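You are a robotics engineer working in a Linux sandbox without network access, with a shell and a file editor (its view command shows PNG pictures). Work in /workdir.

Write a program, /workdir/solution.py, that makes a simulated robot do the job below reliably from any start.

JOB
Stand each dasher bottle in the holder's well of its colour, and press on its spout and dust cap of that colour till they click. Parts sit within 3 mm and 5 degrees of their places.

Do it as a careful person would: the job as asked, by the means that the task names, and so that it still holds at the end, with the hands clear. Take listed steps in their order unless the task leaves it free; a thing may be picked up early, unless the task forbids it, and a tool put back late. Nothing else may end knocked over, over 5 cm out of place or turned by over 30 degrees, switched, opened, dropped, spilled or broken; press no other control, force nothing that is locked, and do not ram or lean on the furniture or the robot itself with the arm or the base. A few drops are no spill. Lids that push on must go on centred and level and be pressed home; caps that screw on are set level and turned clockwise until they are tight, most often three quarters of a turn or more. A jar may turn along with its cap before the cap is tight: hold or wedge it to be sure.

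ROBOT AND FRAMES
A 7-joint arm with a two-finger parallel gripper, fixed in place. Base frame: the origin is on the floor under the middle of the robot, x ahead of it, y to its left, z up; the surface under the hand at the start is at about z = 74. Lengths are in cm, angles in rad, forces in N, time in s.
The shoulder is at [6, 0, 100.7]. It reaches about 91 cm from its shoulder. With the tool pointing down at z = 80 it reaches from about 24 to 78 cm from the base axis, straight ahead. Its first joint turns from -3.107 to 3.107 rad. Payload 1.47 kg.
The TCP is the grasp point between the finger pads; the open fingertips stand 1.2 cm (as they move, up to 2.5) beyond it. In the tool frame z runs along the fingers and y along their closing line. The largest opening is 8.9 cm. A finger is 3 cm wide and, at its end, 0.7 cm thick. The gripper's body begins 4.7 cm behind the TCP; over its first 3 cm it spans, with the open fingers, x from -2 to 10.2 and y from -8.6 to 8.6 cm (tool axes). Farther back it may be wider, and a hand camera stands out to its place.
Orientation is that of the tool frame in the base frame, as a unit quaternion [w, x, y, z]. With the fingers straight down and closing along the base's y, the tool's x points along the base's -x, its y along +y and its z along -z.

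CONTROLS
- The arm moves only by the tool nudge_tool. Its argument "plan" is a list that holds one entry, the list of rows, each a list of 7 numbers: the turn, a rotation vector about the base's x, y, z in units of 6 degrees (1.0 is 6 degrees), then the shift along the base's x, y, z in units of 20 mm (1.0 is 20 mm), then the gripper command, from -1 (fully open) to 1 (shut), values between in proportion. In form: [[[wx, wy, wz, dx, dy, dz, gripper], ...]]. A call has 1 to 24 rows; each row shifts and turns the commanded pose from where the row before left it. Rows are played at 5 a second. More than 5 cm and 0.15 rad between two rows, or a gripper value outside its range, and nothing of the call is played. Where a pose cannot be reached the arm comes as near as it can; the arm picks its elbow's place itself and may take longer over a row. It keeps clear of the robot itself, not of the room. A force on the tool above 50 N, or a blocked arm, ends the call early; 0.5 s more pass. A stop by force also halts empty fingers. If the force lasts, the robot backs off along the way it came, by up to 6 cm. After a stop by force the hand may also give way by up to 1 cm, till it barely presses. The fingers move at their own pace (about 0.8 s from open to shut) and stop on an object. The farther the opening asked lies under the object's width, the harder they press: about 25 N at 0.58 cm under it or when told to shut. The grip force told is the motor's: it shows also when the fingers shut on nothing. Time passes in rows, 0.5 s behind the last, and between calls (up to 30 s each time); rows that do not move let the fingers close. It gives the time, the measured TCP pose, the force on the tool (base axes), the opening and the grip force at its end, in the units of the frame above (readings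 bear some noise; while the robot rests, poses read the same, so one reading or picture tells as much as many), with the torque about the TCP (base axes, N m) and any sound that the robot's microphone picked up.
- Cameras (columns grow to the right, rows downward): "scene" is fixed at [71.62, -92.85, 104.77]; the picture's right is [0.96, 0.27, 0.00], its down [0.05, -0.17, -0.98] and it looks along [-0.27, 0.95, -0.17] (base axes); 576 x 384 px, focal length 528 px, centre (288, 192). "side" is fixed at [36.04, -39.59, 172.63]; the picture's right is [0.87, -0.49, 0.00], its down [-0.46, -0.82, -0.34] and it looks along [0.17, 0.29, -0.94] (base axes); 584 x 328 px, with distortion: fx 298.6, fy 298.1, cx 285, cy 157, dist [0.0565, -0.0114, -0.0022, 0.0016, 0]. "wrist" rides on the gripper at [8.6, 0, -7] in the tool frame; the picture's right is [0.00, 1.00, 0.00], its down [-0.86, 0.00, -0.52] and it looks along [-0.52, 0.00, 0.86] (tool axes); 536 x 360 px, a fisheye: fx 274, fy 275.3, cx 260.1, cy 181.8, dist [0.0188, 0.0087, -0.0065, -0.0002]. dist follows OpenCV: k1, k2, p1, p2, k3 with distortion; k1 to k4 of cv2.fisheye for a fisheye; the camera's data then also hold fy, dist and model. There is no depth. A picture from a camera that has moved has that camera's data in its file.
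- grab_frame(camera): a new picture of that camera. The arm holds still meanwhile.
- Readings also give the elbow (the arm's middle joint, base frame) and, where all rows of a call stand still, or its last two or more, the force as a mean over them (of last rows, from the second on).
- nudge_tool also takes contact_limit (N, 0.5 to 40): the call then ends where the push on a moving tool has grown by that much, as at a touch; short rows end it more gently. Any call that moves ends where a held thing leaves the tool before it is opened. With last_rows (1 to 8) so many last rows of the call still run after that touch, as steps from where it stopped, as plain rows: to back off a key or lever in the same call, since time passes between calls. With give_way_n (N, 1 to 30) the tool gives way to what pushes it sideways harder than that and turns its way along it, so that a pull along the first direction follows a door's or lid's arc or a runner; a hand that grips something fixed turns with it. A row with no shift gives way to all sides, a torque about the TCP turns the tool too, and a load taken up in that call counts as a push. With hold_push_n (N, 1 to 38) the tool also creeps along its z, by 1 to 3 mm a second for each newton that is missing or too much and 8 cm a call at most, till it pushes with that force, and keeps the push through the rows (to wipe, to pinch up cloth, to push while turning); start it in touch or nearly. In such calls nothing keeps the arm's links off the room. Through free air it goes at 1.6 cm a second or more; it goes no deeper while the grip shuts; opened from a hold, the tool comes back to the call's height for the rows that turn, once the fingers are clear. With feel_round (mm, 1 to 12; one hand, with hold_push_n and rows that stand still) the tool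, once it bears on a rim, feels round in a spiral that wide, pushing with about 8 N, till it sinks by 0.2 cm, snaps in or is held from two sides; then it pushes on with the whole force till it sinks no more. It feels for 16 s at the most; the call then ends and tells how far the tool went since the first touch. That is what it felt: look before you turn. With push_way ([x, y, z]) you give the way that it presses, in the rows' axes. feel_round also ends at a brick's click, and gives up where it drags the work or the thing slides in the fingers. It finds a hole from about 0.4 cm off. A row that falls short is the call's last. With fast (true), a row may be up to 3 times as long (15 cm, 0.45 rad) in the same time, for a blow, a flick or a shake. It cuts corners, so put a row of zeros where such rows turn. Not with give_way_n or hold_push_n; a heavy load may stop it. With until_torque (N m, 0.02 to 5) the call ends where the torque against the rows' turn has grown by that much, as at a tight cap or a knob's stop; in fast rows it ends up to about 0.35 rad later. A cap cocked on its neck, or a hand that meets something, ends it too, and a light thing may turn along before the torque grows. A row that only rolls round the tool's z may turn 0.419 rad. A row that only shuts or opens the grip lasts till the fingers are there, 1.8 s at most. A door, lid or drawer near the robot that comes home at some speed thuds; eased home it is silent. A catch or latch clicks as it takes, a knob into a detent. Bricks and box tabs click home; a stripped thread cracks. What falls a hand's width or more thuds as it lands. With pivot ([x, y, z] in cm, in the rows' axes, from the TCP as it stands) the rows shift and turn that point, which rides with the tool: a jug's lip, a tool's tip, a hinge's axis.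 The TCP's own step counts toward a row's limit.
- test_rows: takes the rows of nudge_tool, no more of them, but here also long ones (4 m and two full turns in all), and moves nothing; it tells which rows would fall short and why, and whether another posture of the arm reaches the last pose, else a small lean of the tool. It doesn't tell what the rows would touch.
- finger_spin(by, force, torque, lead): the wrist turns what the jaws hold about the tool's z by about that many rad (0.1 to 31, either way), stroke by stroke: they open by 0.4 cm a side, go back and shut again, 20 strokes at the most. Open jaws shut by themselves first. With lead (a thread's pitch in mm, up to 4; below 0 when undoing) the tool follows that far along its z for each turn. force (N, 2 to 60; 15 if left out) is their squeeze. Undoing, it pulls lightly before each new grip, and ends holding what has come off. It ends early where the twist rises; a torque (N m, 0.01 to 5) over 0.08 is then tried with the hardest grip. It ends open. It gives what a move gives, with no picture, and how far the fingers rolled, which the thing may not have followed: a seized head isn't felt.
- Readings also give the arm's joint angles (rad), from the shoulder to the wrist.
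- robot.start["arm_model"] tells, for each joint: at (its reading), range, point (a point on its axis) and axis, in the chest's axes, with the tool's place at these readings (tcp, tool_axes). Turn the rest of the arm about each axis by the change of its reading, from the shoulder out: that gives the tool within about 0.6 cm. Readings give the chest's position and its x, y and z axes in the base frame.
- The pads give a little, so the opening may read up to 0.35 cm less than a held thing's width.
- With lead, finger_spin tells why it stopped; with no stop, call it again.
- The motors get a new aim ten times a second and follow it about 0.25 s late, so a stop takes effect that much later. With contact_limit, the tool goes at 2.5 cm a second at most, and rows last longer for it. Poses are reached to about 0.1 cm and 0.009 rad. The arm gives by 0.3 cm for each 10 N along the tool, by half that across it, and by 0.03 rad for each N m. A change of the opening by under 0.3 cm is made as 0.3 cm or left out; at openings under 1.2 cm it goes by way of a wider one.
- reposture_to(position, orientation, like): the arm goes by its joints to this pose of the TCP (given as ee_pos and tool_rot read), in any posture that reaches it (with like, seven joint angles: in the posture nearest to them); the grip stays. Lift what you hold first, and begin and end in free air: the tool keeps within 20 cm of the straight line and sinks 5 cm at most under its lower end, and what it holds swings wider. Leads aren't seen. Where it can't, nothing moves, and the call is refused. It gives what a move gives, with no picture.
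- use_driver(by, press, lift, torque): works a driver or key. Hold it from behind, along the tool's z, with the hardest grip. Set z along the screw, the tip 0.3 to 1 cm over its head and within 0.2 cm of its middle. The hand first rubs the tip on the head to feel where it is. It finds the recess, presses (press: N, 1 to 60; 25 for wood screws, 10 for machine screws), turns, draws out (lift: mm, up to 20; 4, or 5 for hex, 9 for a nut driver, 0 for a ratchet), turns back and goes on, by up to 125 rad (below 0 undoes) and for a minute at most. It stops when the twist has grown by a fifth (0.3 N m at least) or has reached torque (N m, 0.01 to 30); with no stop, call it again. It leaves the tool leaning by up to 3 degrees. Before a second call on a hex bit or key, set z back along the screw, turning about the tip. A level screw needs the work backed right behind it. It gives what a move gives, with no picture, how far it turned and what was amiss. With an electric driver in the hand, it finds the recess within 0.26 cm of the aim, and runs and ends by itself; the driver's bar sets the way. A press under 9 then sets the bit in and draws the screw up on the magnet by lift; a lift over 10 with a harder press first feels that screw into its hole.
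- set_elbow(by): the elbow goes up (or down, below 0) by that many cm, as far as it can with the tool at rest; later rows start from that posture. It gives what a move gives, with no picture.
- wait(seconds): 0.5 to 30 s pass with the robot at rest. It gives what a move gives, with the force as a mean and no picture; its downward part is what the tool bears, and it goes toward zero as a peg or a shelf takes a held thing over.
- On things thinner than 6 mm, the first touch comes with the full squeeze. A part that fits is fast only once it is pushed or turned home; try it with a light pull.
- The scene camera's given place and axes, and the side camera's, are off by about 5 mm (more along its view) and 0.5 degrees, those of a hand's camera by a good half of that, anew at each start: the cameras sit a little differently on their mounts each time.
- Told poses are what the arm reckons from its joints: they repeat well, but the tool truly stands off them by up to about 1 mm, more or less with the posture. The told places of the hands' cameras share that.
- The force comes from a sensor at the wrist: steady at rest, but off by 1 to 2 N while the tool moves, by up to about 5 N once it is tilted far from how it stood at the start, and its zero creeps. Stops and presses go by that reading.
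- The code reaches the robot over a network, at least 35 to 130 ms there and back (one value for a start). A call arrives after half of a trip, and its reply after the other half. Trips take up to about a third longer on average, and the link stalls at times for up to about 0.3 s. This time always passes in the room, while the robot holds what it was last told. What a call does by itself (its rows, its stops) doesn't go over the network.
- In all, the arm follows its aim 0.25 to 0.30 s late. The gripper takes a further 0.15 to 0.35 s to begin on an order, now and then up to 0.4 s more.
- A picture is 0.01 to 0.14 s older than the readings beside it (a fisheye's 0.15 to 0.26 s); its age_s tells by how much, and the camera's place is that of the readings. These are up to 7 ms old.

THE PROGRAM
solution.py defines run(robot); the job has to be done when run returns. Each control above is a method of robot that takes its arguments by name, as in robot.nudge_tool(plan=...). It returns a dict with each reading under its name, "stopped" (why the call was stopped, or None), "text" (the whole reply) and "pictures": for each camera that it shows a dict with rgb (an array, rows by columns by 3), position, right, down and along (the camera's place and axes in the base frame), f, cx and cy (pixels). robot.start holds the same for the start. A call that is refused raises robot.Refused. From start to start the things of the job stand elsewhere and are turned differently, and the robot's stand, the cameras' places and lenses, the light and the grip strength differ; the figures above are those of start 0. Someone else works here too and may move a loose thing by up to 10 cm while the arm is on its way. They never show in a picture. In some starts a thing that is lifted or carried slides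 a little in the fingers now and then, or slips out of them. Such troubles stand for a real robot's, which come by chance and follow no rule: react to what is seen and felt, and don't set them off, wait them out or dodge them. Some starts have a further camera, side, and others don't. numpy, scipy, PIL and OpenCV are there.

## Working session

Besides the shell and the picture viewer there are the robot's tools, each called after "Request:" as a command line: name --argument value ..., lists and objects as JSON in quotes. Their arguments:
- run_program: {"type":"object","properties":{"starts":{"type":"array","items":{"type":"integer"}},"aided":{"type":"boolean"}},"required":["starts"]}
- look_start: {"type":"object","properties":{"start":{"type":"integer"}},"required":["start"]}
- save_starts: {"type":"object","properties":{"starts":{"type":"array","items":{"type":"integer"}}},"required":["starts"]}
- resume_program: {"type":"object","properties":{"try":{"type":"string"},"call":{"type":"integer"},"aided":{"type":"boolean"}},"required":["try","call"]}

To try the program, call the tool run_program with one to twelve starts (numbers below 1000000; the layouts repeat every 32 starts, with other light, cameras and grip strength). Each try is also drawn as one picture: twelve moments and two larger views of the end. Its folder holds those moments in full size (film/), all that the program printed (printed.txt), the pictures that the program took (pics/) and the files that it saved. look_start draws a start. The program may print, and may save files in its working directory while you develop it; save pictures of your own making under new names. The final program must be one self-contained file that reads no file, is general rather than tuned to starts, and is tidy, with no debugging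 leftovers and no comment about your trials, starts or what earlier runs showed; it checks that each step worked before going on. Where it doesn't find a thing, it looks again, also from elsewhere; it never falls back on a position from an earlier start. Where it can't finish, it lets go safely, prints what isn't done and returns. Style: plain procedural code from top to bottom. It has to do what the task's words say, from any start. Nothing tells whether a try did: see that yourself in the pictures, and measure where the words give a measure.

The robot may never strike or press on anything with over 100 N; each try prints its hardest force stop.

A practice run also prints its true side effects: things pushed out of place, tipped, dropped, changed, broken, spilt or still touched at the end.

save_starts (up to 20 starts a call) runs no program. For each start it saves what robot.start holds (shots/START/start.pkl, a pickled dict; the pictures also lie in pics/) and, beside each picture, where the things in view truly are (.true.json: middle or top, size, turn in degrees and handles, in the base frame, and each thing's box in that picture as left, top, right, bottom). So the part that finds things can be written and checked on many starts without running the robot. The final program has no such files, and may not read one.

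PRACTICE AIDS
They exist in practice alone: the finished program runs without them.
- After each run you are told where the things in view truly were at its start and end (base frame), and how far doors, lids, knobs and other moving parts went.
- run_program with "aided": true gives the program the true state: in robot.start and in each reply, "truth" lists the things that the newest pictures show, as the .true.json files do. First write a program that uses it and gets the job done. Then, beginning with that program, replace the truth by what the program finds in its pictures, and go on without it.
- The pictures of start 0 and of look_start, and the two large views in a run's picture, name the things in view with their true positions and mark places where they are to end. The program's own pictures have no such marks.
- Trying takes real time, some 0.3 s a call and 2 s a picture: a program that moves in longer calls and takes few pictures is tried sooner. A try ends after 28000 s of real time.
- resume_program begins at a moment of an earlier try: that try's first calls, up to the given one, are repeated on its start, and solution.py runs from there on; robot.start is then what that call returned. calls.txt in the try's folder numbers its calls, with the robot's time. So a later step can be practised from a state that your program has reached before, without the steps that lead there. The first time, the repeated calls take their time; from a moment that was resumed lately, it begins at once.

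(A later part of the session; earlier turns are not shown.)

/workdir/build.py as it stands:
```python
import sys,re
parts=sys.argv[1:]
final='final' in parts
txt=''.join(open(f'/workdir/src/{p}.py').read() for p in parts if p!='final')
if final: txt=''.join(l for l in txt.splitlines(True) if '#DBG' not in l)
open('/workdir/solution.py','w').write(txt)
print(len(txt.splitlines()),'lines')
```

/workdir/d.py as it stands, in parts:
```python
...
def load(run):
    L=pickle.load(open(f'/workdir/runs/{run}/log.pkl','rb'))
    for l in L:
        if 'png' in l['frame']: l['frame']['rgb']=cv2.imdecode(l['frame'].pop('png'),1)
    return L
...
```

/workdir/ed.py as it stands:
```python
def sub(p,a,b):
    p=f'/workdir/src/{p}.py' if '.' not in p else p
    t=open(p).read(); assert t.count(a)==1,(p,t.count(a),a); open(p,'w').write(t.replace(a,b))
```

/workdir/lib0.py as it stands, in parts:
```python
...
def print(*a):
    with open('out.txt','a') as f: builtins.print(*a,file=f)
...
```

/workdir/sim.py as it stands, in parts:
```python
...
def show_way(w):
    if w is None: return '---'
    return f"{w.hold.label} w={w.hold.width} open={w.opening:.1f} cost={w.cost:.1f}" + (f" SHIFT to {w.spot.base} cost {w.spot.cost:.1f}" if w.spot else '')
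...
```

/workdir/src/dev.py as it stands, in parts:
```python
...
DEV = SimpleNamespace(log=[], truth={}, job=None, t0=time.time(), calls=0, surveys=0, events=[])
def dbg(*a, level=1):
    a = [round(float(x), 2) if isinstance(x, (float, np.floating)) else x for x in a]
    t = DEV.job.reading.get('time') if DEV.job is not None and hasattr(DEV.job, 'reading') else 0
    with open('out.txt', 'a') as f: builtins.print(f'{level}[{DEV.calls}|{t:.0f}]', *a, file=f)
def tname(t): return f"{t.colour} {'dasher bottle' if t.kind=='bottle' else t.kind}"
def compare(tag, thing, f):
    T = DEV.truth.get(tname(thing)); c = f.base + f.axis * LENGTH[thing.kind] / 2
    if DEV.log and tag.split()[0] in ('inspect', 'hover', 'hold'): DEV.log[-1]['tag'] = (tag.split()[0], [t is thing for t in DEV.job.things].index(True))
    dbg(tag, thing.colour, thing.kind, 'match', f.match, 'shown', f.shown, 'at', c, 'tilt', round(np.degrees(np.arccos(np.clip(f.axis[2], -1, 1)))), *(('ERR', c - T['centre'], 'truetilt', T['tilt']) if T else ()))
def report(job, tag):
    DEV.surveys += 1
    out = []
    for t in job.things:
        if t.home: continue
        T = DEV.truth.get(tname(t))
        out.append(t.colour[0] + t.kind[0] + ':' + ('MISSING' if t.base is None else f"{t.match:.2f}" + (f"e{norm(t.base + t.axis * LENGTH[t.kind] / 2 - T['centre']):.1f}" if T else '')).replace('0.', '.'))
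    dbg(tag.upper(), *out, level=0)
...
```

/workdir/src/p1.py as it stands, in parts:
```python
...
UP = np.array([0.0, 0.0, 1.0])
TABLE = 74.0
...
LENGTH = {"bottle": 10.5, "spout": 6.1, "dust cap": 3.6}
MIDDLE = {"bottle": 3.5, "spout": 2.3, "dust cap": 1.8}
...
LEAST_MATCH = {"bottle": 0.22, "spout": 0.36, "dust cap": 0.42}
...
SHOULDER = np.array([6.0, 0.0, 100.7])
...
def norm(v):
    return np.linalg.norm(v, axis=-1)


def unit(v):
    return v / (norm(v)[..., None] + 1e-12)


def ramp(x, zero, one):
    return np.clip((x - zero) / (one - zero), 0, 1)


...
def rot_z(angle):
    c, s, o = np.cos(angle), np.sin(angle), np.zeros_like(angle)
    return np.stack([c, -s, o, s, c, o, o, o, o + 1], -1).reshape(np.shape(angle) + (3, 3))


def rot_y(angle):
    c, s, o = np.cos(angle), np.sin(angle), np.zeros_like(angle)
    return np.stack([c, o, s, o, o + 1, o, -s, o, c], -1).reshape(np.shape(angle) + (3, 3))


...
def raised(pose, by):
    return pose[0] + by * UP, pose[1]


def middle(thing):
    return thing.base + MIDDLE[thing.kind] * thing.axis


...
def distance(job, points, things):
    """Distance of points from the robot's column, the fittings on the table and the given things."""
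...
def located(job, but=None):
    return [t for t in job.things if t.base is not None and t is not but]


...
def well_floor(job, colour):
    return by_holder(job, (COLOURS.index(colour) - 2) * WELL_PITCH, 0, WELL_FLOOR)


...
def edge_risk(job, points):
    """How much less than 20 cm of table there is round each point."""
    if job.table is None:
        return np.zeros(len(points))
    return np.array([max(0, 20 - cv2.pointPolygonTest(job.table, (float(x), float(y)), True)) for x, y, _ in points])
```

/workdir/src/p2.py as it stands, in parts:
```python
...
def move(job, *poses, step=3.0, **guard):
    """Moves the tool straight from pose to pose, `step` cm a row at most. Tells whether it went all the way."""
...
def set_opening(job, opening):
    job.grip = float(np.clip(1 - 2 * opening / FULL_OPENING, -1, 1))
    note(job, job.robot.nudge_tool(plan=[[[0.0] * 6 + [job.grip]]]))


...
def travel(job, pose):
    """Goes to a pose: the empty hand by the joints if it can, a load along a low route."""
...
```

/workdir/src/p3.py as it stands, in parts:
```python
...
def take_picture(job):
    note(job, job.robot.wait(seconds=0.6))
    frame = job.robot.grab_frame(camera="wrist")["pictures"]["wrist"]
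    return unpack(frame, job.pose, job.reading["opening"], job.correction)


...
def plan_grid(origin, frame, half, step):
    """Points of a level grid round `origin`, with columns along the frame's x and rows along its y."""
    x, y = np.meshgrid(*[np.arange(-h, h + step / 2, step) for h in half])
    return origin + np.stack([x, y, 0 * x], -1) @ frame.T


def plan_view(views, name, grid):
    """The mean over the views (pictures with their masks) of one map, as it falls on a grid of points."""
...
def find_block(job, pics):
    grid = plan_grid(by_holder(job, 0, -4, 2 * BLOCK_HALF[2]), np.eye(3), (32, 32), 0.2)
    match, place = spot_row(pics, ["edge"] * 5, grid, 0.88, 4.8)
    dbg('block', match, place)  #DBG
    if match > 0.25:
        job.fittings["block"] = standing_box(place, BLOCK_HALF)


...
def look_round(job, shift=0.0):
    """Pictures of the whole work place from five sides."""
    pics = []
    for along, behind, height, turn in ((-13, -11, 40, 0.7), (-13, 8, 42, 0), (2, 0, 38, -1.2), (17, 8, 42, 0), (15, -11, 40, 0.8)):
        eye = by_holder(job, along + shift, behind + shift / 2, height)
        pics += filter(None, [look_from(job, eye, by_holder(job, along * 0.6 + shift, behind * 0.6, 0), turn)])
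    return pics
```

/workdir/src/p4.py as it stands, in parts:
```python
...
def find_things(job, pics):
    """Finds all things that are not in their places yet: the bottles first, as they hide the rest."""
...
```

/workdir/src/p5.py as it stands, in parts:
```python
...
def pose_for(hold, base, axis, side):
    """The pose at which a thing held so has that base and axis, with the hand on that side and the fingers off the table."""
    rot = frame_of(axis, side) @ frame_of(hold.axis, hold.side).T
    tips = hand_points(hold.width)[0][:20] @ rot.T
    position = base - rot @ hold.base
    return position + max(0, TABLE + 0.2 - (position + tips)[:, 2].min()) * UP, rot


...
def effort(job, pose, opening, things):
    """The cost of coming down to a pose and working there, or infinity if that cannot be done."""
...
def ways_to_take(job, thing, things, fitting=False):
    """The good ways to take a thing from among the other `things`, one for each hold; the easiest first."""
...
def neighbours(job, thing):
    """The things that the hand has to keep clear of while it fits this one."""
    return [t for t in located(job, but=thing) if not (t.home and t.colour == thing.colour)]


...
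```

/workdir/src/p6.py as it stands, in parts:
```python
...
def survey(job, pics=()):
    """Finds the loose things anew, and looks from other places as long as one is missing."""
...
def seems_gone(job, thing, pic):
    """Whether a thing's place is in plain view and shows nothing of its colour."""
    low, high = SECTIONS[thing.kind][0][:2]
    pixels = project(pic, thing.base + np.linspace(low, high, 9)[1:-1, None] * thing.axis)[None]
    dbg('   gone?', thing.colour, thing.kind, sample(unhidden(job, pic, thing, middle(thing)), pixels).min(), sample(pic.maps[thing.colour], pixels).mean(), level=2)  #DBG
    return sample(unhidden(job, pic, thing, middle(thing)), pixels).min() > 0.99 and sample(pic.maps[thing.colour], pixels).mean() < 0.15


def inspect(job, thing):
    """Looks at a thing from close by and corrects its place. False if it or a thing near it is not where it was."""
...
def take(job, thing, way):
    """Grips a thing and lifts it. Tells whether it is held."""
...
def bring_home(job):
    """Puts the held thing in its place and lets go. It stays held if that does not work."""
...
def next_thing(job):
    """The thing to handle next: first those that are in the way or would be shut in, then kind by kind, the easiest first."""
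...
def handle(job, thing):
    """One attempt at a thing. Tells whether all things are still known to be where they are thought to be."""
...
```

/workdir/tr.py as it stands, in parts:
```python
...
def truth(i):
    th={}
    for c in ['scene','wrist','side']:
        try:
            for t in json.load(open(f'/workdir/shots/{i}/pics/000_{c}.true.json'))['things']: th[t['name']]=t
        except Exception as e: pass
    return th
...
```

```bash
cd /workdir && cat lg.sh seg.sh; grep -n -B6 -A14 "SLIPPED OUT" runs/011_start3/out.txt | cut -c1-200; grep -n -B6 -A14 "SLIPPED OUT" runs/011_start4/out.txt | cut -c1-200; sh seg.sh 014_start5 280 325 | cut -c1-200
```

```text
# lg.sh RUNDIR LEVELS
grep -E "^[$2]" runs/$1/out.txt | cut -c2-${3:-230}
# seg.sh RUN FROM TO [width]
awk -v a=$2 -v b=$3 '{split(substr($1,3),x,"|"); if (x[1]+0>=a && x[1]+0<=b) print substr($0,2)}' runs/$1/out.txt | sed "s/{'contact_limit': /L/; s/{'stopped': 'CONTACT'/CONTACT/" | cut -c1-${4:-190}
92-1[59|106] hover red bottle match 0.2 shown 1.0 at [43.93 54.71 79.25] tilt 0 ERR [0.03 0.21 0.05] truetilt 0
93-2[60|106]    . nudge  [43.92, 54.64, 91.09] F [0.0, 0.0, 0.0] w 4.12 0.0 
94-2[61|107]    . nudge {'contact_limit': 5} [43.92, 54.69, 85.11] F [-0.2, 0.3, 0.4] w 4.12 0.0 
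95-2[62|110]    . nudge  [43.92, 54.68, 85.1] F [0.0, 0.0, 0.3] w 2.36 27.9 
96-0[63|111] IN HAND red dasher bottle offset(tool) [-0.11 -0.02  4.89] dtilt 0 z 90.04 nudge_tool
97-0[63|111]    . nudge  [43.88, 54.66, 90.04] F [-0.2, -0.1, 0.1] w 0.0 16.1 {'stopped': 'stopped in row 5: the held thing left the tool; the commanded pose is now the measured one'}
98:1[63|112] SLIPPED OUT red bottle
99-0[63|112] TAKE FAILED
100-2[64|112]    . nudge  [43.88, 54.67, 90.04] F [0.0, -0.3, 0.2] w 8.84 0.0 
101-1[64|114] travel [ 36.08  22.   103.68] rise 0 drop 0 [ 0.34 -0.68  0.09  2.58  0.56  0.92 -1.3 ]
102-2[65|114]    . repos  [36.06, 21.98, 103.68] F [0.1, -0.9, -0.1] w 8.84 0.0 
103-1[67|118] PIC 13
104-1[67|118] travel [ 33.89  39.96 106.28] rise 0 drop 0 [ 0.98 -0.27  0.03  2.19 -0.18  0.82  0.09]
105-2[68|118]    . repos  [33.91, 39.93, 106.31] F [-0.2, -0.7, 0.1] w 8.84 0.1 
106-1[70|121] PIC 14
107-1[70|121] travel [ 45.8   39.56 102.29] rise 0 drop 0 [ 0.97  0.24 -0.04  1.64 -0.39  1.25  1.55]
108-2[71|121]    . repos  [45.8, 39.55, 102.33] F [0.2, -0.1, 0.1] w 8.84 0.1 
109-1[73|125] PIC 15
110-1[73|125] travel [ 59.9   41.23 107.24] rise 0 drop 0 [ 0.64  0.58 -0.    1.    0.04  1.33 -0.01]
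111-2[74|125]    . repos  [59.93, 41.27, 107.23] F [0.0, -0.4, -0.1] w 8.84 0.1 
112-1[76|129] PIC 16
152-2[104|189]    gone? blue bottle 1.0 1.0
153-2[105|189]    . nudge  [49.9, 42.99, 91.17] F [0.0, 0.4, 0.0] w 4.09 0.0 
154-2[106|190]    . nudge {'contact_limit': 5} [49.91, 42.96, 85.15] F [0.1, 0.3, 0.0] w 4.09 0.1 
155-2[107|192]    . nudge  [49.92, 42.96, 85.17] F [0.2, 0.2, 0.1] w 2.36 28.3 
156-0[108|194] IN HAND blue dasher bottle offset(tool) [-0.07 -0.13  4.32] dtilt 0 z 89.44 nudge_tool
157-0[108|194]    . nudge  [49.91, 42.92, 89.44] F [-0.4, -0.1, 0.1] w 0.0 17.0 {'stopped': 'stopped in row 5: the held thing left the tool; the commanded pose is now the measured one'}
158:1[108|195] SLIPPED OUT blue bottle
159-0[108|195] TAKE FAILED
160-2[109|195]    . nudge  [49.91, 42.92, 89.48] F [0.1, 0.3, -0.1] w 8.87 0.1 
161-1[109|197] travel [ 25.58  37.77 104.69] rise 0 drop 0 [ 1.05 -0.43 -0.03  2.34  0.19  0.91 -1.01]
162-2[110|197]    . repos  [25.53, 37.72, 104.73] F [0.4, 0.1, -0.1] w 8.87 0.0 
163-1[112|200] PIC 20
164-1[112|200] travel [ 33.61  50.29 106.86] rise 0 drop 0 [ 1.11  0.09 -0.01  1.74 -0.11  1.03  0.04]
165-2[113|200]    . repos  [33.66, 50.32, 106.88] F [0.1, 0.1, -0.7] w 8.87 0.1 
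166-1[115|204] PIC 21
167-1[115|204] travel [ 35.61  41.82 102.3 ] rise 0 drop 0 [ 1.23  0.06 -0.12  1.86 -0.4   1.19  1.6 ]
168-2[116|204]    . repos  [35.64, 41.75, 102.3] F [-0.4, 0.7, -0.4] w 8.87 0.2 
169-1[118|208] PIC 22
170-1[118|208] travel [ 51.04  32.58 106.88] rise 0 drop 0 [ 0.44  0.03  0.13  1.82  0.16  1.01 -0.06]
171-2[119|208]    . repos  [51.07, 32.5, 106.9] F [0.0, 0.3, -0.2] w 8.87 0.0 
172-1[121|212] PIC 23
[280|535]    . nudge  [40.77, 18.94, 95.21] F [-0.3, 0.3, 0.5] w 8.88 0.0 
[282|538] PIC 31
[282|538] inspect blue spout match 0.48 shown 1.0 at [44.62 21.24 75.49] tilt 78 ERR [-0.18  0.04  0.19] truetilt 91
[282|538]    gone? blue spout 1.0 0.97
[282|538]    gone? yellow dust cap 0.0 0.7
[282|538]    gone? green dust cap 1.0 1.0
[282|538] PLAN blue spout slant -75 w=2.6 open=4.4 cost=1.5
[283|538]    . nudge  [40.77, 18.94, 95.21] F [-0.5, 0.2, 0.6] w 4.39 0.1 
[283|540] travel [44.86 21.2  87.16] rise 6 drop 3 [ 0.47 -0.49  0.03  2.7   0.02  0.54 -0.02] [ 0.64 -0.04 -0.13  2.3  -0.06  0.84  0.73]
[284|540]    . nudge  [40.72, 18.9, 101.18] F [0.0, 0.2, 0.0] w 4.39 0.1 
[285|541]    . repos  [44.85, 21.19, 90.16] F [-0.1, -0.1, 0.1] w 4.39 0.1 
[286|542]    . nudge  [44.86, 21.18, 87.19] F [0.1, -0.3, 0.1] w 4.39 0.1 
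[287|544]    . nudge L5} [44.86, 21.19, 83.19] F [0.2, 0.0, 0.3] w 4.39 0.1 
[289|547] PIC 32
[289|547] hover blue spout match 0.44 shown 1.0 at [44.77 21.34 75.49] tilt 78 ERR [-0.03  0.14  0.19] truetilt 91
[290|547]    . nudge L5} [44.94, 21.22, 77.13] F [-0.2, -0.1, 0.0] w 4.39 0.1 
[291|550]    . nudge  [44.93, 21.21, 77.12] F [-0.2, 0.1, 0.2] w 2.56 21.6 
[292|552] IN HAND blue spout offset(tool) [0.12 0.14 0.2 ] dtilt 13 z 81.13 nudge_tool
[292|552]    . nudge  [44.93, 21.22, 81.13] F [0.2, 0.0, -0.1] w 2.56 21.6 
[292|553] route [55.8  35.63 91.14] (16, array([82., 83., 85., 91.]))
[293|553]    . nudge  [55.75, 35.63, 91.37] F [0.4, 0.5, 0.2] w 2.56 21.8 
[294|557]    . nudge L5} [55.73, 35.64, 91.12] F [0.3, 0.1, 0.1] w 2.56 21.6 
[295|558]    . nudge L4} [55.73, 35.63, 88.79] F [0.0, 0.4, 1.2] w 2.56 22.0 CONTACT}
[295|561] tap [0. 0. 0.] height 1.75 blue spout match 0 shown 0 at [55.3  37.21 88.7 ] tilt 0 ERR [ 0.1  -0.09  0.3 ] truetilt 13
[296|561]    . nudge  [55.74, 35.6, 89.69] F [0.3, 0.2, 0.6] w 2.56 21.8 
[297|562]    . nudge L4} [55.71, 36.02, 87.92] F [0.3, 0.6, 0.1] w 2.56 22.6 CONTACT}
[297|564] tap [-0.1   0.37 -0.  ] height 0.88 blue spout match 0 shown 0 at [55.29 37.62 87.84] tilt 0 ERR [ 0.09 -0.08  0.34] truetilt 13
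[298|564] IN HAND blue spout offset(tool) [0.33 0.04 0.03] dtilt 4 z 87.29 nudge_tool
[298|564]    . nudge L12} [55.76, 36.17, 87.29] F [-1.1, -0.9, 11.1] w 2.56 21.7 {'heard': 'snap'}
[299|568] TRUTH MOVED blue spout [55.3, 37.7, 86.9] -> [55.3, 36.9, 86.9] tilt 0
[299|568]    . nudge  [55.74, 36.18, 87.29] F [0.5, -0.1, 0.9] w 4.04 0.0 
[300|570]    . nudge  [55.66, 36.17, 93.39] F [0.2, 0.0, 0.6] w 4.04 0.1 
[300|572] travel [29.1  26.36 96.17] rise 3 drop 3 [0.13 0.62 0.15 1.7  1.32 1.36 0.85] [ 0.84 -0.62  0.01  2.59  0.01  0.93 -0.01]
[301|572]    . nudge  [55.69, 36.12, 96.32] F [0.5, 0.2, 0.5] w 4.04 0.1 
[302|573]    . repos  [29.05, 26.34, 99.15] F [-0.2, 0.2, 0.1] w 4.04 0.0 
[303|575]    . nudge  [29.08, 26.39, 96.21] F [0.1, 0.1, 0.5] w 4.04 0.0 
[304|576]    . nudge  [29.07, 26.38, 96.18] F [0.1, 0.1, 0.5] w 8.88 0.0 
[306|579] PIC 33
[306|579] inspect yellow dust cap match 0.73 shown 1.0 at [30.24 27.61 74.82] tilt 94 ERR [-0.06  0.11  0.02] truetilt 94
[306|579]    gone? yellow dust cap 1.0 1.0
[306|579]    gone? green dust cap 1.0 1.0
[306|579]    gone? purple dust cap 0.0 0.0
[306|579] PLAN yellow dust cap slant 60 w=1.6 open=3.4 cost=0.9
[307|579]    . nudge  [29.07, 26.38, 96.18] F [0.2, 0.0, 0.5] w 3.35 0.1 
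[307|581] travel [30.91 26.65 87.11] rise 3 drop 3 [ 0.82 -0.59  0.03  2.66  0.03  0.83 -0.02] [ 0.54 -0.21 -0.04  2.53  0.71  1.02  1.03]
[308|581]    . nudge  [29.05, 26.36, 99.23] F [-0.2, 0.3, 0.3] w 3.35 0.1 
[309|582]    . repos  [30.94, 26.67, 90.09] F [0.2, 0.3, 0.1] w 3.35 0.1 
[310|583]    . nudge  [30.89, 26.68, 87.09] F [0.1, -0.1, 0.4] w 3.35 0.1 
[311|584]    . nudge L5} [30.93, 26.68, 83.11] F [0.3, -0.2, 0.1] w 3.35 0.1 
[313|588] PIC 34
[313|588] hover yellow dust cap match 0.75 shown 1.0 at [30.23 27.85 74.82] tilt 94 ERR [-0.07  0.35  0.02] truetilt 94
[314|588]    . nudge L5} [30.84, 26.78, 77.12] F [0.4, -0.2, 0.2] w 3.35 0.1 
[315|591]    . nudge  [30.85, 26.79, 77.14] F [0.4, -0.1, 0.5] w 1.6 22.2 
[316|592] IN HAND yellow dust cap offset(tool) [ 0.21  0.12 -0.14] dtilt -1 z 81.12 nudge_tool
[316|592]    . nudge  [30.79, 26.75, 81.12] F [0.3, -0.5, 0.0] w 1.6 21.6 
[316|594] route [40.42 39.31 95.05] (17, array([82., 84., 90., 93., 96.]))
[317|594]    . nudge  [40.43, 39.26, 95.66] F [0.1, -0.3, 0.1] w 1.6 21.9 
[318|600]    . nudge L5} [40.38, 39.34, 95.09] F [-0.2, -0.1, 0.1] w 1.6 21.9 
[319|600]    . nudge L4} [40.45, 39.27, 89.61] F [-0.2, -0.3, 1.8] w 1.6 21.9 CONTACT}
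[319|606] tap [-0.  0.  0.] height -0.04 yellow dust cap match 0 shown 0 at [41.64 37.19 88.66] tilt 0 ERR [ 0.04 -0.01 -0.14] truetilt 1
[320|606]    . nudge L12} [40.45, 39.31, 89.45] F [-0.6, -0.4, 1.4] w 1.6 22.1 CONTACT, 'heard': 'snap'}
[321|609]    . nudge  [40.38, 39.27, 89.45] F [-0.2, -0.1, 0.5] w 3.0 0.1 
[322|610]    . nudge  [40.3, 39.2, 95.42] F [0.0, -0.4, 0.0] w 3.0 0.0 
[322|612] travel [32.91 21.23 97.32] rise 3 drop 0 [ 1.34  0.67 -0.2   1.37 -0.68  1.79  2.28] [ 0.65 -0.51  0.01  2.52  0.01  1.05 -0.01]
[323|612]    . nudge  [40.28, 39.17, 98.5] F [-0.2, -0.4, 0.0] w 3.0 0.0 
[324|613]    . repos  [32.91, 21.24, 97.39] F [0.2, -0.2, 0.1] w 3.0 0.0 
[325|616]    . nudge  [32.92, 21.25, 97.4] F [0.0, -0.2, 0.2] w 8.84 0.1 
```

```bash
cd /workdir && ls shots | tr '\n' ' '; python3 - <<'E'
import json,glob,collections
for d in sorted(glob.glob('shots/*'),key=lambda x:int(x.split('/')[1])):
    T={}
    for f in glob.glob(d+'/**/*.true.json',recursive=True):
        j=json.load(open(f)); j=j if isinstance(j,list) else j.get('things',j)
        for t in j: T[t['name']]=t
    odd=[(n,t.get('tilt'),t['centre'][2]) for n,t in T.items() if ('spout' in n[-5:] and t.get('tilt') not in (90,91,92)) or ('cap' in n and t.get('tilt') not in (93,94,95))]
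    print(d,len(T),[(n.split()[0][0]+n.split()[1][0],a,z) for n,a,z in odd])
E
grep -hE "inspect .* (spout|cap)" runs/01[34]*/out.txt | awk '{t=0; for(i=1;i<=NF;i++) if($i=="tilt") t=$(i+1); d=t-$NF; if (d>4||d<-4) print}' | cut -c1-170
```

```text
0 1 10 11 12 13 14 15 16 17 18 19 2 3 4 5 6 7 8 9 shots/0 16 []
shots/1 16 [('ps', 0, 78.1)]
shots/2 16 []
shots/3 15 [('gs', 0, 78.1)]
shots/4 16 [('pd', 0, 75.8)]
shots/5 16 []
shots/6 16 []
shots/7 16 []
shots/8 16 [('ys', 0, 78.1), ('bd', 92, 74.8), ('ps', 0, 78.1)]
shots/9 16 []
shots/10 16 [('gs', 0, 78.1)]
shots/11 16 [('bd', 92, 74.8)]
shots/12 16 [('gd', 92, 74.8)]
shots/13 16 []
shots/14 15 [('gd', 89, 75.0)]
shots/15 15 [('gd', 92, 74.8), ('bs', 0, 77.9)]
shots/16 16 []
shots/17 16 [('rs', 0, 78.1)]
shots/18 16 [('pd', 92, 74.8)]
shots/19 16 []
1[308|609] inspect green dust cap match 0.55 shown 1.0 at [72.13 -8.8  74.82] tilt 94 ERR [ 0.03  0.   -0.18] truetilt 89
1[233|437] inspect blue spout match 0.5 shown 1.0 at [64.72 16.42 75.3 ] tilt 90 ERR [ 0.02 -0.08 -0.4 ] truetilt 71
1[282|538] inspect blue spout match 0.48 shown 1.0 at [44.62 21.24 75.49] tilt 78 ERR [-0.18  0.04  0.19] truetilt 91
```

```bash
cd /workdir && grep -lE "inspect blue spout match 0.5 shown 1.0 at \[64.72" runs/*/out.txt; f=$(grep -lE "inspect blue spout match 0.5 shown 1.0 at \[64.72" runs/*/out.txt); r=$(basename $(dirname $f)); sh seg.sh $r 205 256 | grep -v "travel\|repos\|gone" | cut -c1-190; grep -n "SURVEY" runs/014_start5/out.txt | cut -c1-250
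```

```text
runs/014_start13/out.txt
[205|389]    . nudge  [65.16, 24.17, 87.1] F [-0.5, 0.4, 0.1] w 4.36 0.0 
[206|390]    . nudge L5} [65.14, 24.15, 83.1] F [-0.6, 0.3, 0.6] w 4.36 0.0 
[208|393] PIC 27
[208|393] hover blue spout match 0.51 shown 1.0 at [64.76 24.53 75.3 ] tilt 90 ERR [ 0.06  0.03 -0.  ] truetilt 91
[209|393]    . nudge L5} [65.17, 24.11, 77.11] F [-0.5, 0.2, 0.4] w 4.36 0.0 
[210|397]    . nudge  [65.18, 24.12, 77.1] F [-0.4, 0.4, 0.4] w 2.56 27.8 
[211|399]    . nudge  [65.11, 24.08, 81.1] F [-0.6, 0.4, 0.0] w 2.56 28.3 
[211|400] route [62.06 -4.1  91.66] (30, array([82., 82., 82., 82., 83., 88., 90., 92.]))
[212|400] IN HAND blue spout offset(tool) [-0.01 -0.46  6.95] dtilt -3 z 81.84 nudge_tool
[212|400]    . nudge  [68.65, 11.11, 81.84] F [-0.2, 0.4, 0.6] w 0.0 22.3 {'stopped': 'stopped in row 14: the held thing left the tool; the commanded pose is now the measured one'}
[212|404] SLIPPED OUT blue spout
[212|404] route [ 38.11   0.04 103.79] (29, array([ 89.,  89.,  91.,  95.,  95.,  95.,  99., 104.]))
[213|404]    . nudge  [46.87, 3.1, 95.19] F [0.7, -0.2, -0.1] w 0.0 22.5 
[214|409]    . nudge  [38.05, -0.04, 103.79] F [1.1, -0.8, -0.2] w 0.0 23.0 
[215|411]    . nudge  [38.1, -0.07, 103.76] F [1.2, -0.4, -0.2] w 8.89 0.2 
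[217|414] PIC 28
[218|414]    . nudge  [38.11, -0.15, 106.86] F [1.4, -0.9, 0.0] w 8.89 0.1 
[221|419] PIC 29
[224|422] PIC 30
[227|426] PIC 31
[230|430] PIC 32
[230|430] block 0.79 [50.32 -4.08 76.6   2.36]
[230|430] SURVEY bs:.44e.5 ps:.58e.0 rd:.76e.1 yd:.78e.1 gd:.66e.2 bd:.70e.2 pd:.69e.3
[233|437] PIC 33
[233|437] inspect blue spout match 0.5 shown 1.0 at [64.72 16.42 75.3 ] tilt 90 ERR [ 0.02 -0.08 -0.4 ] truetilt 71
[233|437] PLAN blue spout slant -60 w=2.6 open=4.4 cost=0.9
[234|437]    . nudge  [60.35, 15.83, 95.18] F [1.0, -0.4, -0.4] w 4.39 0.0 
[236|441]    . nudge  [64.36, 15.96, 87.16] F [1.0, -0.8, 0.1] w 4.39 0.0 
[237|442]    . nudge L5} [64.33, 15.9, 83.06] F [1.0, -0.5, -0.2] w 4.39 0.1 
[239|446] PIC 34
[239|446] hover blue spout match 0.56 shown 1.0 at [64.74 16.55 75.3 ] tilt 90 ERR [ 0.04  0.05 -0.4 ] truetilt 71
[240|446]    . nudge L5} [64.39, 16.0, 77.08] F [0.9, -0.7, -0.1] w 4.39 0.1 
[241|449]    . nudge  [64.39, 16.02, 77.09] F [1.0, -0.6, -0.1] w 2.56 27.5 
[242|451] IN HAND blue spout offset(tool) [ 0.18  0.01 -0.27] dtilt -19 z 81.17 nudge_tool
[242|451]    . nudge  [64.33, 16.03, 81.17] F [1.0, -0.5, -0.5] w 2.56 27.3 
[242|452] route [62.06 -4.1  91.62] (23, array([82., 82., 83., 87., 89., 92.]))
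[243|452] IN HAND blue spout offset(tool) [ 0.18  0.04 -0.36] dtilt 19 z 92.25 nudge_tool
[243|452]    . nudge  [62.1, -4.14, 92.25] F [0.2, 0.5, -0.3] w 2.56 28.3 
[244|458]    . nudge L5} [62.12, -4.14, 91.65] F [0.0, 0.3, -0.1] w 2.56 27.6 
[245|459]    . nudge L4} [62.12, -4.11, 88.94] F [0.1, 0.5, 0.9] w 2.56 28.1 CONTACT}
[245|462] tap [0. 0. 0.] height 1.42 blue spout match 0 shown 0 at [61.65 -2.38 88.37] tilt 0 ERR [-0.05  0.32 -0.03] truetilt 19
[246|462]    . nudge  [62.08, -4.12, 89.83] F [0.2, 0.5, -0.4] w 2.56 27.7 
[247|463]    . nudge L4} [61.99, -3.74, 89.06] F [0.3, 0.2, 1.4] w 2.56 28.1 CONTACT}
[247|465] tap [-0.1   0.37 -0.  ] height 1.54 blue spout match 0 shown 0 at [61.53 -2.   88.49] tilt 0 ERR [-0.07  0.4  -0.01] truetilt 19
[248|465]    . nudge  [61.95, -3.75, 89.89] F [0.2, 0.4, -0.3] w 2.56 27.9 
[249|466]    . nudge L4} [62.2, -4.52, 88.25] F [0.5, 0.4, 0.6] w 2.56 28.0 CONTACT}
[249|469] tap [ 0.1  -0.37  0.  ] height 0.73 blue spout match 0 shown 0 at [61.74 -2.78 87.68] tilt 0 ERR [-0.06  0.42 -0.02] truetilt 19
[250|469]    . nudge L12} [62.25, -4.52, 88.11] F [0.4, -0.1, 1.0] w 2.56 27.9 CONTACT}
[251|472]    . nudge L20} [62.21, -4.56, 87.99] F [0.5, -0.3, 1.9] w 2.56 27.6 CONTACT}
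[252|475] IN HAND blue spout offset(tool) [-0.09  0.   -0.13] dtilt 1 z 87.31 nudge_tool
[252|475]    . nudge L30} [62.25, -4.27, 87.31] F [-1.9, 1.6, 16.9] w 2.56 27.8 {'heard': 'snap'}
[253|479]    . nudge  [62.24, -4.27, 87.32] F [-0.1, 0.5, 0.0] w 3.96 0.0 
[254|481]    . nudge  [62.11, -4.19, 93.31] F [0.0, 0.4, -0.2] w 3.96 0.1 
[255|483]    . nudge  [62.1, -4.21, 102.26] F [-0.2, 0.4, -0.5] w 3.96 0.1 
32:0[28|38] SURVEY rb:.56e.2 yb:.56e.2 gb:.59e.3 bb:.61e.1 pb:.66e.1 rs:.66e.2 ys:.74e.1 gs:.53e.1 bs:.50e.5 ps:.48e.1 rd:.75e.1 yd:.81e.2 gd:.66e.2 bd:.66e.1 pd:.68e.3
```

```bash
cd /workdir && cat ed.py && python3 - <<'E'
from ed import sub
sub('p1','''GOES_ON = {''','''TOP_HEIGHT = {"bottle": 10.0, "spout": 2.6, "dust cap": 3.0}
GOES_ON = {''')
sub('p4','''    if kind == "dust cap":
        places.append((np.append(spot[:2], ground + LENGTH[kind]), -UP))
''','''    if kind == "dust cap":
        places.append((np.append(spot[:2], ground + LENGTH[kind]), -UP))
    if kind == "bottle" and ground > TABLE:
        leans = (rot_z(np.arange(6) * np.pi / 3) @ rot_y(0.28))[:, :, 2]
        places += [(np.append(spot[:2], sunk + 4) - MIDDLE[kind] * axis, axis) for axis in leans]
''')
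sub('p4','0.001 if abs(axis[2]) > 0.9 else 0.5]','0.001 if abs(axis[2]) > 0.99 else 0.5]')
sub('p4','''def refit(job''','''def check_tops(job, pics):
    """Looks for the uppermost part on each well. One that is gone counts as loose; those that lean are listed with their places."""
    job.leaning = []
    for top in {t.colour: t for t in job.things if t.home}.values():
        grid = plan_grid(top.base + TOP_HEIGHT[top.kind] * UP, np.eye(3), (5.5, 5.5), 0.15)
        strength = cv2.GaussianBlur(plan_view([(pic, pic.free) for pic in pics], top.colour, grid), (0, 0), 2.5)
        spot = grid[strength >= 0.9 * strength.max()].mean(0)
        dbg('TOP', top.colour, top.kind, strength.max(), 'off', norm((spot - top.base)[:2]), 'err', norm(spot[:2] - DEV.truth[tname(top)]['centre'][:2]) if tname(top) in DEV.truth else '', level=int(strength.max() > 0.5 and norm((spot - top.base)[:2]) < 0.9))  #DBG
        top.home = strength.max() > 0.3
        if top.home and norm((spot - top.base)[:2]) > 1.3:
            job.leaning.append((top, spot))


def refit(job''')
sub('p6','''        find_block(job, pics)
        find_things(job, pics)
        report(job, 'survey')  #DBG
        if len(located(job)) == len(job.things):
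            break
    job.just_surveyed = True
''','''        check_tops(job, pics)
        find_block(job, pics)
        find_things(job, pics)
        report(job, 'survey')  #DBG
        if len(located(job)) == len(job.things):
            break
    for top, spot in job.leaning:
        straighten(job, top, spot)
    job.just_surveyed = True
''')
sub('p6','''    """Finds the loose things anew, and looks from other places as long as one is missing."""''','''    """Finds the loose things anew, from other places too as long as one is missing, and rights bottles that lean."""''')
sub('p6','''def come_down(job, thing, way):
    """Brings the open fingers round a thing, with a last look on the way. Tells whether they got there."""
    set_opening(job, way.opening)
    pose = pose_for(way.hold, thing.base, thing.axis, way.side)
    if not (travel(job, raised(pose, 10)) and move(job, raised(pose, 6), step=0.5, contact_limit=5)):
        return False
    pic = take_picture(job)
    seen = refit(job, thing, pic)
    compare('hover', thing, seen)  #DBG
    if seen.match > 0.8 * LEAST_MATCH[thing.kind] and seen.axis @ thing.axis > 0.9:
        trust = 0.5 + 0.5 * ramp(norm(middle(seen) - middle(thing)), 0.4, 0.8)
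        thing.base, thing.axis = thing.base + trust * (seen.base - thing.base), unit(thing.axis + trust * (seen.axis - thing.axis))
    elif thing.kind != "bottle" or seems_gone(job, thing, pic):
        return False
    pose = pose_for(way.hold, thing.base, thing.axis, way.side)
    move(job, raised(pose, 6), pose, step=0.5, contact_limit=5)
    return norm(job.pose[0] - pose[0]) < 0.45
''','''def last_look(job, thing):
    """Corrects a thing's place by a picture from just above it. False if it is not there."""
    pic = take_picture(job)
    seen = refit(job, thing, pic)
    compare('hover', thing, seen)  #DBG
    if seen.match < 0.8 * LEAST_MATCH[thing.kind] or seen.axis @ thing.axis < 0.9:
        return thing.kind == "bottle" and not seems_gone(job, thing, pic)
    trust = 0.5 + 0.5 * ramp(norm(middle(seen) - middle(thing)), 0.4, 0.8)
    thing.base, thing.axis = thing.base + trust * (seen.base - thing.base), unit(thing.axis + trust * (seen.axis - thing.axis))
    return True


def come_down(job, thing, way):
    """Brings the open fingers round a thing. Tells whether they got there."""
    def over(height):
        return pose_for(way.hold, thing.base + height * (thing.axis if thing.axis[2] > 0.8 else UP), thing.axis, way.side)

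    set_opening(job, way.opening)
    if travel(job, over(10)) and move(job, over(6), step=0.5, contact_limit=5) and (thing.home or last_look(job, thing)):
        move(job, over(6), over(0), step=0.5, contact_limit=5)
    return norm(job.pose[0] - over(0)[0]) < 0.45


def straighten(job, top, spot):
    """Grips a bottle whose top leans over to `spot` and sets it upright in its well."""
    upright, pivot = top.base, well_floor(job, top.colour) + 1.5 * UP
    top.axis = unit(spot - pivot)
    top.base = pivot + (norm(upright - pivot) + 0.3) * top.axis
    for way in ways_to_take(job, top, neighbours(job, top), fitting=True):
        pose = pose_for(way.hold, upright, UP, way.side)
        if effort(job, pose, way.opening, neighbours(job, top)) < np.inf:
            dbg('STRAIGHTEN', top.colour, top.kind, top.axis, show_way(way), level=0)  #DBG
            if come_down(job, top, way):
                set_opening(job, 0)
                move(job, pose, step=0.3, contact_limit=12)
                set_opening(job, way.opening)
            move(job, raised(job.pose, 6), step=1)
            break
    top.base, top.axis = upright, UP
''')
sub('p6','for force in (12, 20, 30):','for force in (12, 20, 30, 35):')
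sub('p6','''    if way.spot is None:
        bring_home(job)
    if job.held and way.spot is None:
''','''    fitting = way.spot is None
    if fitting:
        bring_home(job)
    if fitting and job.held:
''')
sub('p6','''    return thing.base is not None
''','''    return thing.home if fitting else thing.base is not None
''')
sub('p6','''    """One attempt at a thing. Tells whether all things are still known to be where they are thought to be."""''','''    """One attempt at a thing. Tells whether it went as planned, so that all things are where they are thought to be."""''')
sub('p6','''        while thing := next_thing(job):
            if not handle(job, thing):
                survey(job)
        dbg('FINAL LOOK', len(DEV.log), level=0); look_round(job)  #DBG
        move(job, raised(job.pose, 8))
    left = [f"{t.colour} {t.kind}" for t in things if not t.home]
''','''        for _ in range(4):
            while thing := next_thing(job):
                if not handle(job, thing):
                    survey(job)
            survey(job)
            if not job.leaning and not next_thing(job):
                break
        move(job, raised(job.pose, 8))
    left = [f"{t.colour} {t.kind}" for t in things if not t.home] + [f"{t.colour} bottle may lean" for t, _ in job.leaning]
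''')
sub('p6','''correction=np.zeros(6), floor=TABLE + 30, table=None)''','''correction=np.zeros(6), floor=TABLE + 30, table=None, leaning=[])''')
E
ls runs/013_start12 runs/013_start12/pics | head -20; sed -n 215,224p runs/013_start12/calls.txt | cut -c1-200; sh seg.sh 013_start12 214 226
```

```text
def sub(p,a,b):
    p=f'/workdir/src/{p}.py' if '.' not in p else p
    t=open(p).read(); assert t.count(a)==1,(p,t.count(a),a); open(p,'w').write(t.replace(a,b))
runs/013_start12:
calls.txt
film
film.png
log.pkl
out.txt
pics
printed.txt
solution.py

runs/013_start12/pics:
000_scene.json
000_scene.png
000_side.json
000_side.png
000_wrist.json
000_wrist.png
005_wrist.json
005_wrist.png
008_wrist.json
215 451.5 s nudge_tool
216 456.3 s nudge_tool
217 458.7 s nudge_tool
218 460.0 s nudge_tool
219 461.9 s nudge_tool
220 463.7 s nudge_tool
221 466.9 s reposture_to
222 469.1 s nudge_tool
223 470.4 s wait
224 470.5 s grab_frame
[214|444]    . nudge  [24.13, 58.14, 81.2] F [-0.5, 0.3, 0.2] w 2.55 24.4 
[214|446] route [28.64 45.3  91.63] (22, array([82., 82., 85., 87., 90., 92.]))
[215|446]    . nudge  [28.57, 45.26, 91.65] F [0.1, 0.4, 0.1] w 2.55 25.1 
[216|452]    . nudge L4} [28.63, 45.37, 87.53] F [-0.1, 0.1, 1.6] w 2.55 25.1 CONTACT}
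[216|456] tap [ 0. -0.  0.] height -0.00 green spout match 0 shown 0 at [28.65 47.19 86.95] tilt 0 ERR [ 0.05 -0.01 -0.05] truetilt 1
[217|456]    . nudge L12} [28.6, 45.37, 87.44] F [0.0, 0.8, 0.6] w 2.55 25.5 CONTACT, 'heard': 'snap'}
[218|459]    . nudge  [28.7, 45.32, 87.37] F [0.0, 0.4, 0.3] w 4.03 0.0 
[219|460]    . nudge  [28.82, 45.22, 93.33] F [0.2, 0.3, 0.1] w 4.03 0.0 
[219|462] travel [39.86 36.33 95.2 ] rise 9 drop 0 [ 0.85 -0.13 -0.03  2.38 -0.01  0.49  0.01]
[220|462]    . nudge  [28.78, 45.19, 102.33] F [-0.3, 0.3, 0.2] w 4.03 0.1 
[221|464] TRUTH MOVED green dasher bottle [28.6, 47.1, 80.2] -> [29.5, 46.5, 80.7] tilt 17
[221|464] TRUTH MOVED green spout [28.6, 47.1, 86.9] -> [31.3, 45.7, 87.1] tilt 17
[221|464]    . repos  [39.88, 36.31, 95.2] F [-0.2, 0.3, 0.3] w 4.03 0.1 
[222|467]    . nudge  [39.89, 36.32, 95.19] F [-0.3, 0.2, 0.2] w 8.89 0.1 
[224|470] PIC 31
[224|470] inspect purple spout match 0.61 shown 1.0 at [42.87 40.58 75.3 ] tilt 90 ERR [ 0.07  0.08 -0.  ] truetilt 91
[224|470]    gone? purple spout 1.0 0.62
[224|470]    gone? red dust cap 1.0 1.0
[224|470]    gone? green dust cap 0.0 0.71
[224|470]    gone? blue dust cap 1.0 1.0
[224|470] PLAN purple spout site 0.9 turn 180 lean 0 across -1.05 w=1.6 open=3.4 cost=1.4 SHIFT to [52.62 47.24 75.3 ] cost 0.2
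[225|470]    . nudge  [39.89, 36.32, 95.19] F [-0.2, 0.3, 0.2] w 3.41 0.1 
[225|472] travel [45.18 38.37 86.7 ] rise 0 drop 3 [ 0.77  0.33  0.01  1.83 -0.    0.99  1.54]
[226|472]    . repos  [45.22, 38.4, 89.75] F [-0.5, 0.2, 0.1] w 3.41 0.0 
```

```bash
cd /workdir && python3 - <<'E'
from ed import sub
sub('p6','(norm(upright - pivot) + 0.3) * top.axis','(upright[2] - pivot[2] + 0.3) * top.axis')
E
cat > src/x4.py <<'E'


_handle = handle
STAGE = set()
def tilt_it(job, top, heading, angle=0.3):
    way = ways_to_take(job, top, neighbours(job, top), fitting=True)[0]
    if come_down(job, top, way):
        set_opening(job, 0)
        axis = rot_z(heading) @ rot_y(angle) @ UP
        pivot = well_floor(job, top.colour) + 1.8 * UP
        move(job, pose_for(way.hold, pivot + (top.base[2] - pivot[2] + 0.7) * axis, axis, way.side), step=0.3, contact_limit=15)
        set_opening(job, way.opening + 2)
    move(job, raised(job.pose, 6), step=1)
    dbg('STAGED tilt', tname(top), DEV.truth[tname(top)]['tilt'], level=0)
def topple(job, thing):
    way = ways_to_take(job, thing, located(job, but=thing))[0]
    if not take(job, thing, way): return
    for spot in job.spots[np.argsort(-np.minimum(distance(job, job.spots + UP, located(job)), 9) + edge_risk(job, job.spots) / 3 + abs(norm(job.spots - SHOULDER) - 58) / 8)][:10]:
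        for h in np.random.RandomState(int(job.place[0] * 100)).permutation(12) * np.pi / 6:
            axis = rot_z(h) @ rot_y(0.8) @ UP
            pose = pose_for(job.hold, spot - 3 * axis * [1, 1, 0] + 1.9 * UP, axis, way.side)
            if effort(job, pose, 8, located(job)) < 3 and travel(job, raised(pose, 3)):
                move(job, pose, step=0.5); job.held = None; set_opening(job, 8); move(job, raised(job.pose, 8))
                dbg('STAGED topple', DEV.truth[tname(thing)], level=0)
                return
def handle(job, thing):
    if 'topple' not in STAGE and thing.kind == 'bottle':
        STAGE.add('topple'); inspect(job, thing); topple(job, thing); return False
    ok = _handle(job, thing)
    n = sum(t.home for t in job.things)
    if thing.home and n not in STAGE:
        STAGE.add(n)
        if n == 2:
            tilt_it(job, thing, job.place[3] + 1.0); thing.home = False; return False
        if n == 4:
            tilt_it(job, thing, job.place[3] - 2.0); return False
        if n == 7:
            tilt_it(job, thing, job.place[3] + 0.3); return False
        if n == 15:
            tilt_it(job, thing, job.place[3] - 1.2)
    return ok
E
python3 build.py p1 p2 p3 p4 p5 p6 dev x4 && python3 sim.py 5 | cut -c1-200
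```

```text
1369 lines
 5 19 [] ['rs:slant 105|0.5', 'rd:site 1.8 turn 90 lean 42 across -1.05|1.9', 'bd:slant 105|0.3', 'pd:slant -105|0.3'] [92. 97.] 1279 38
```

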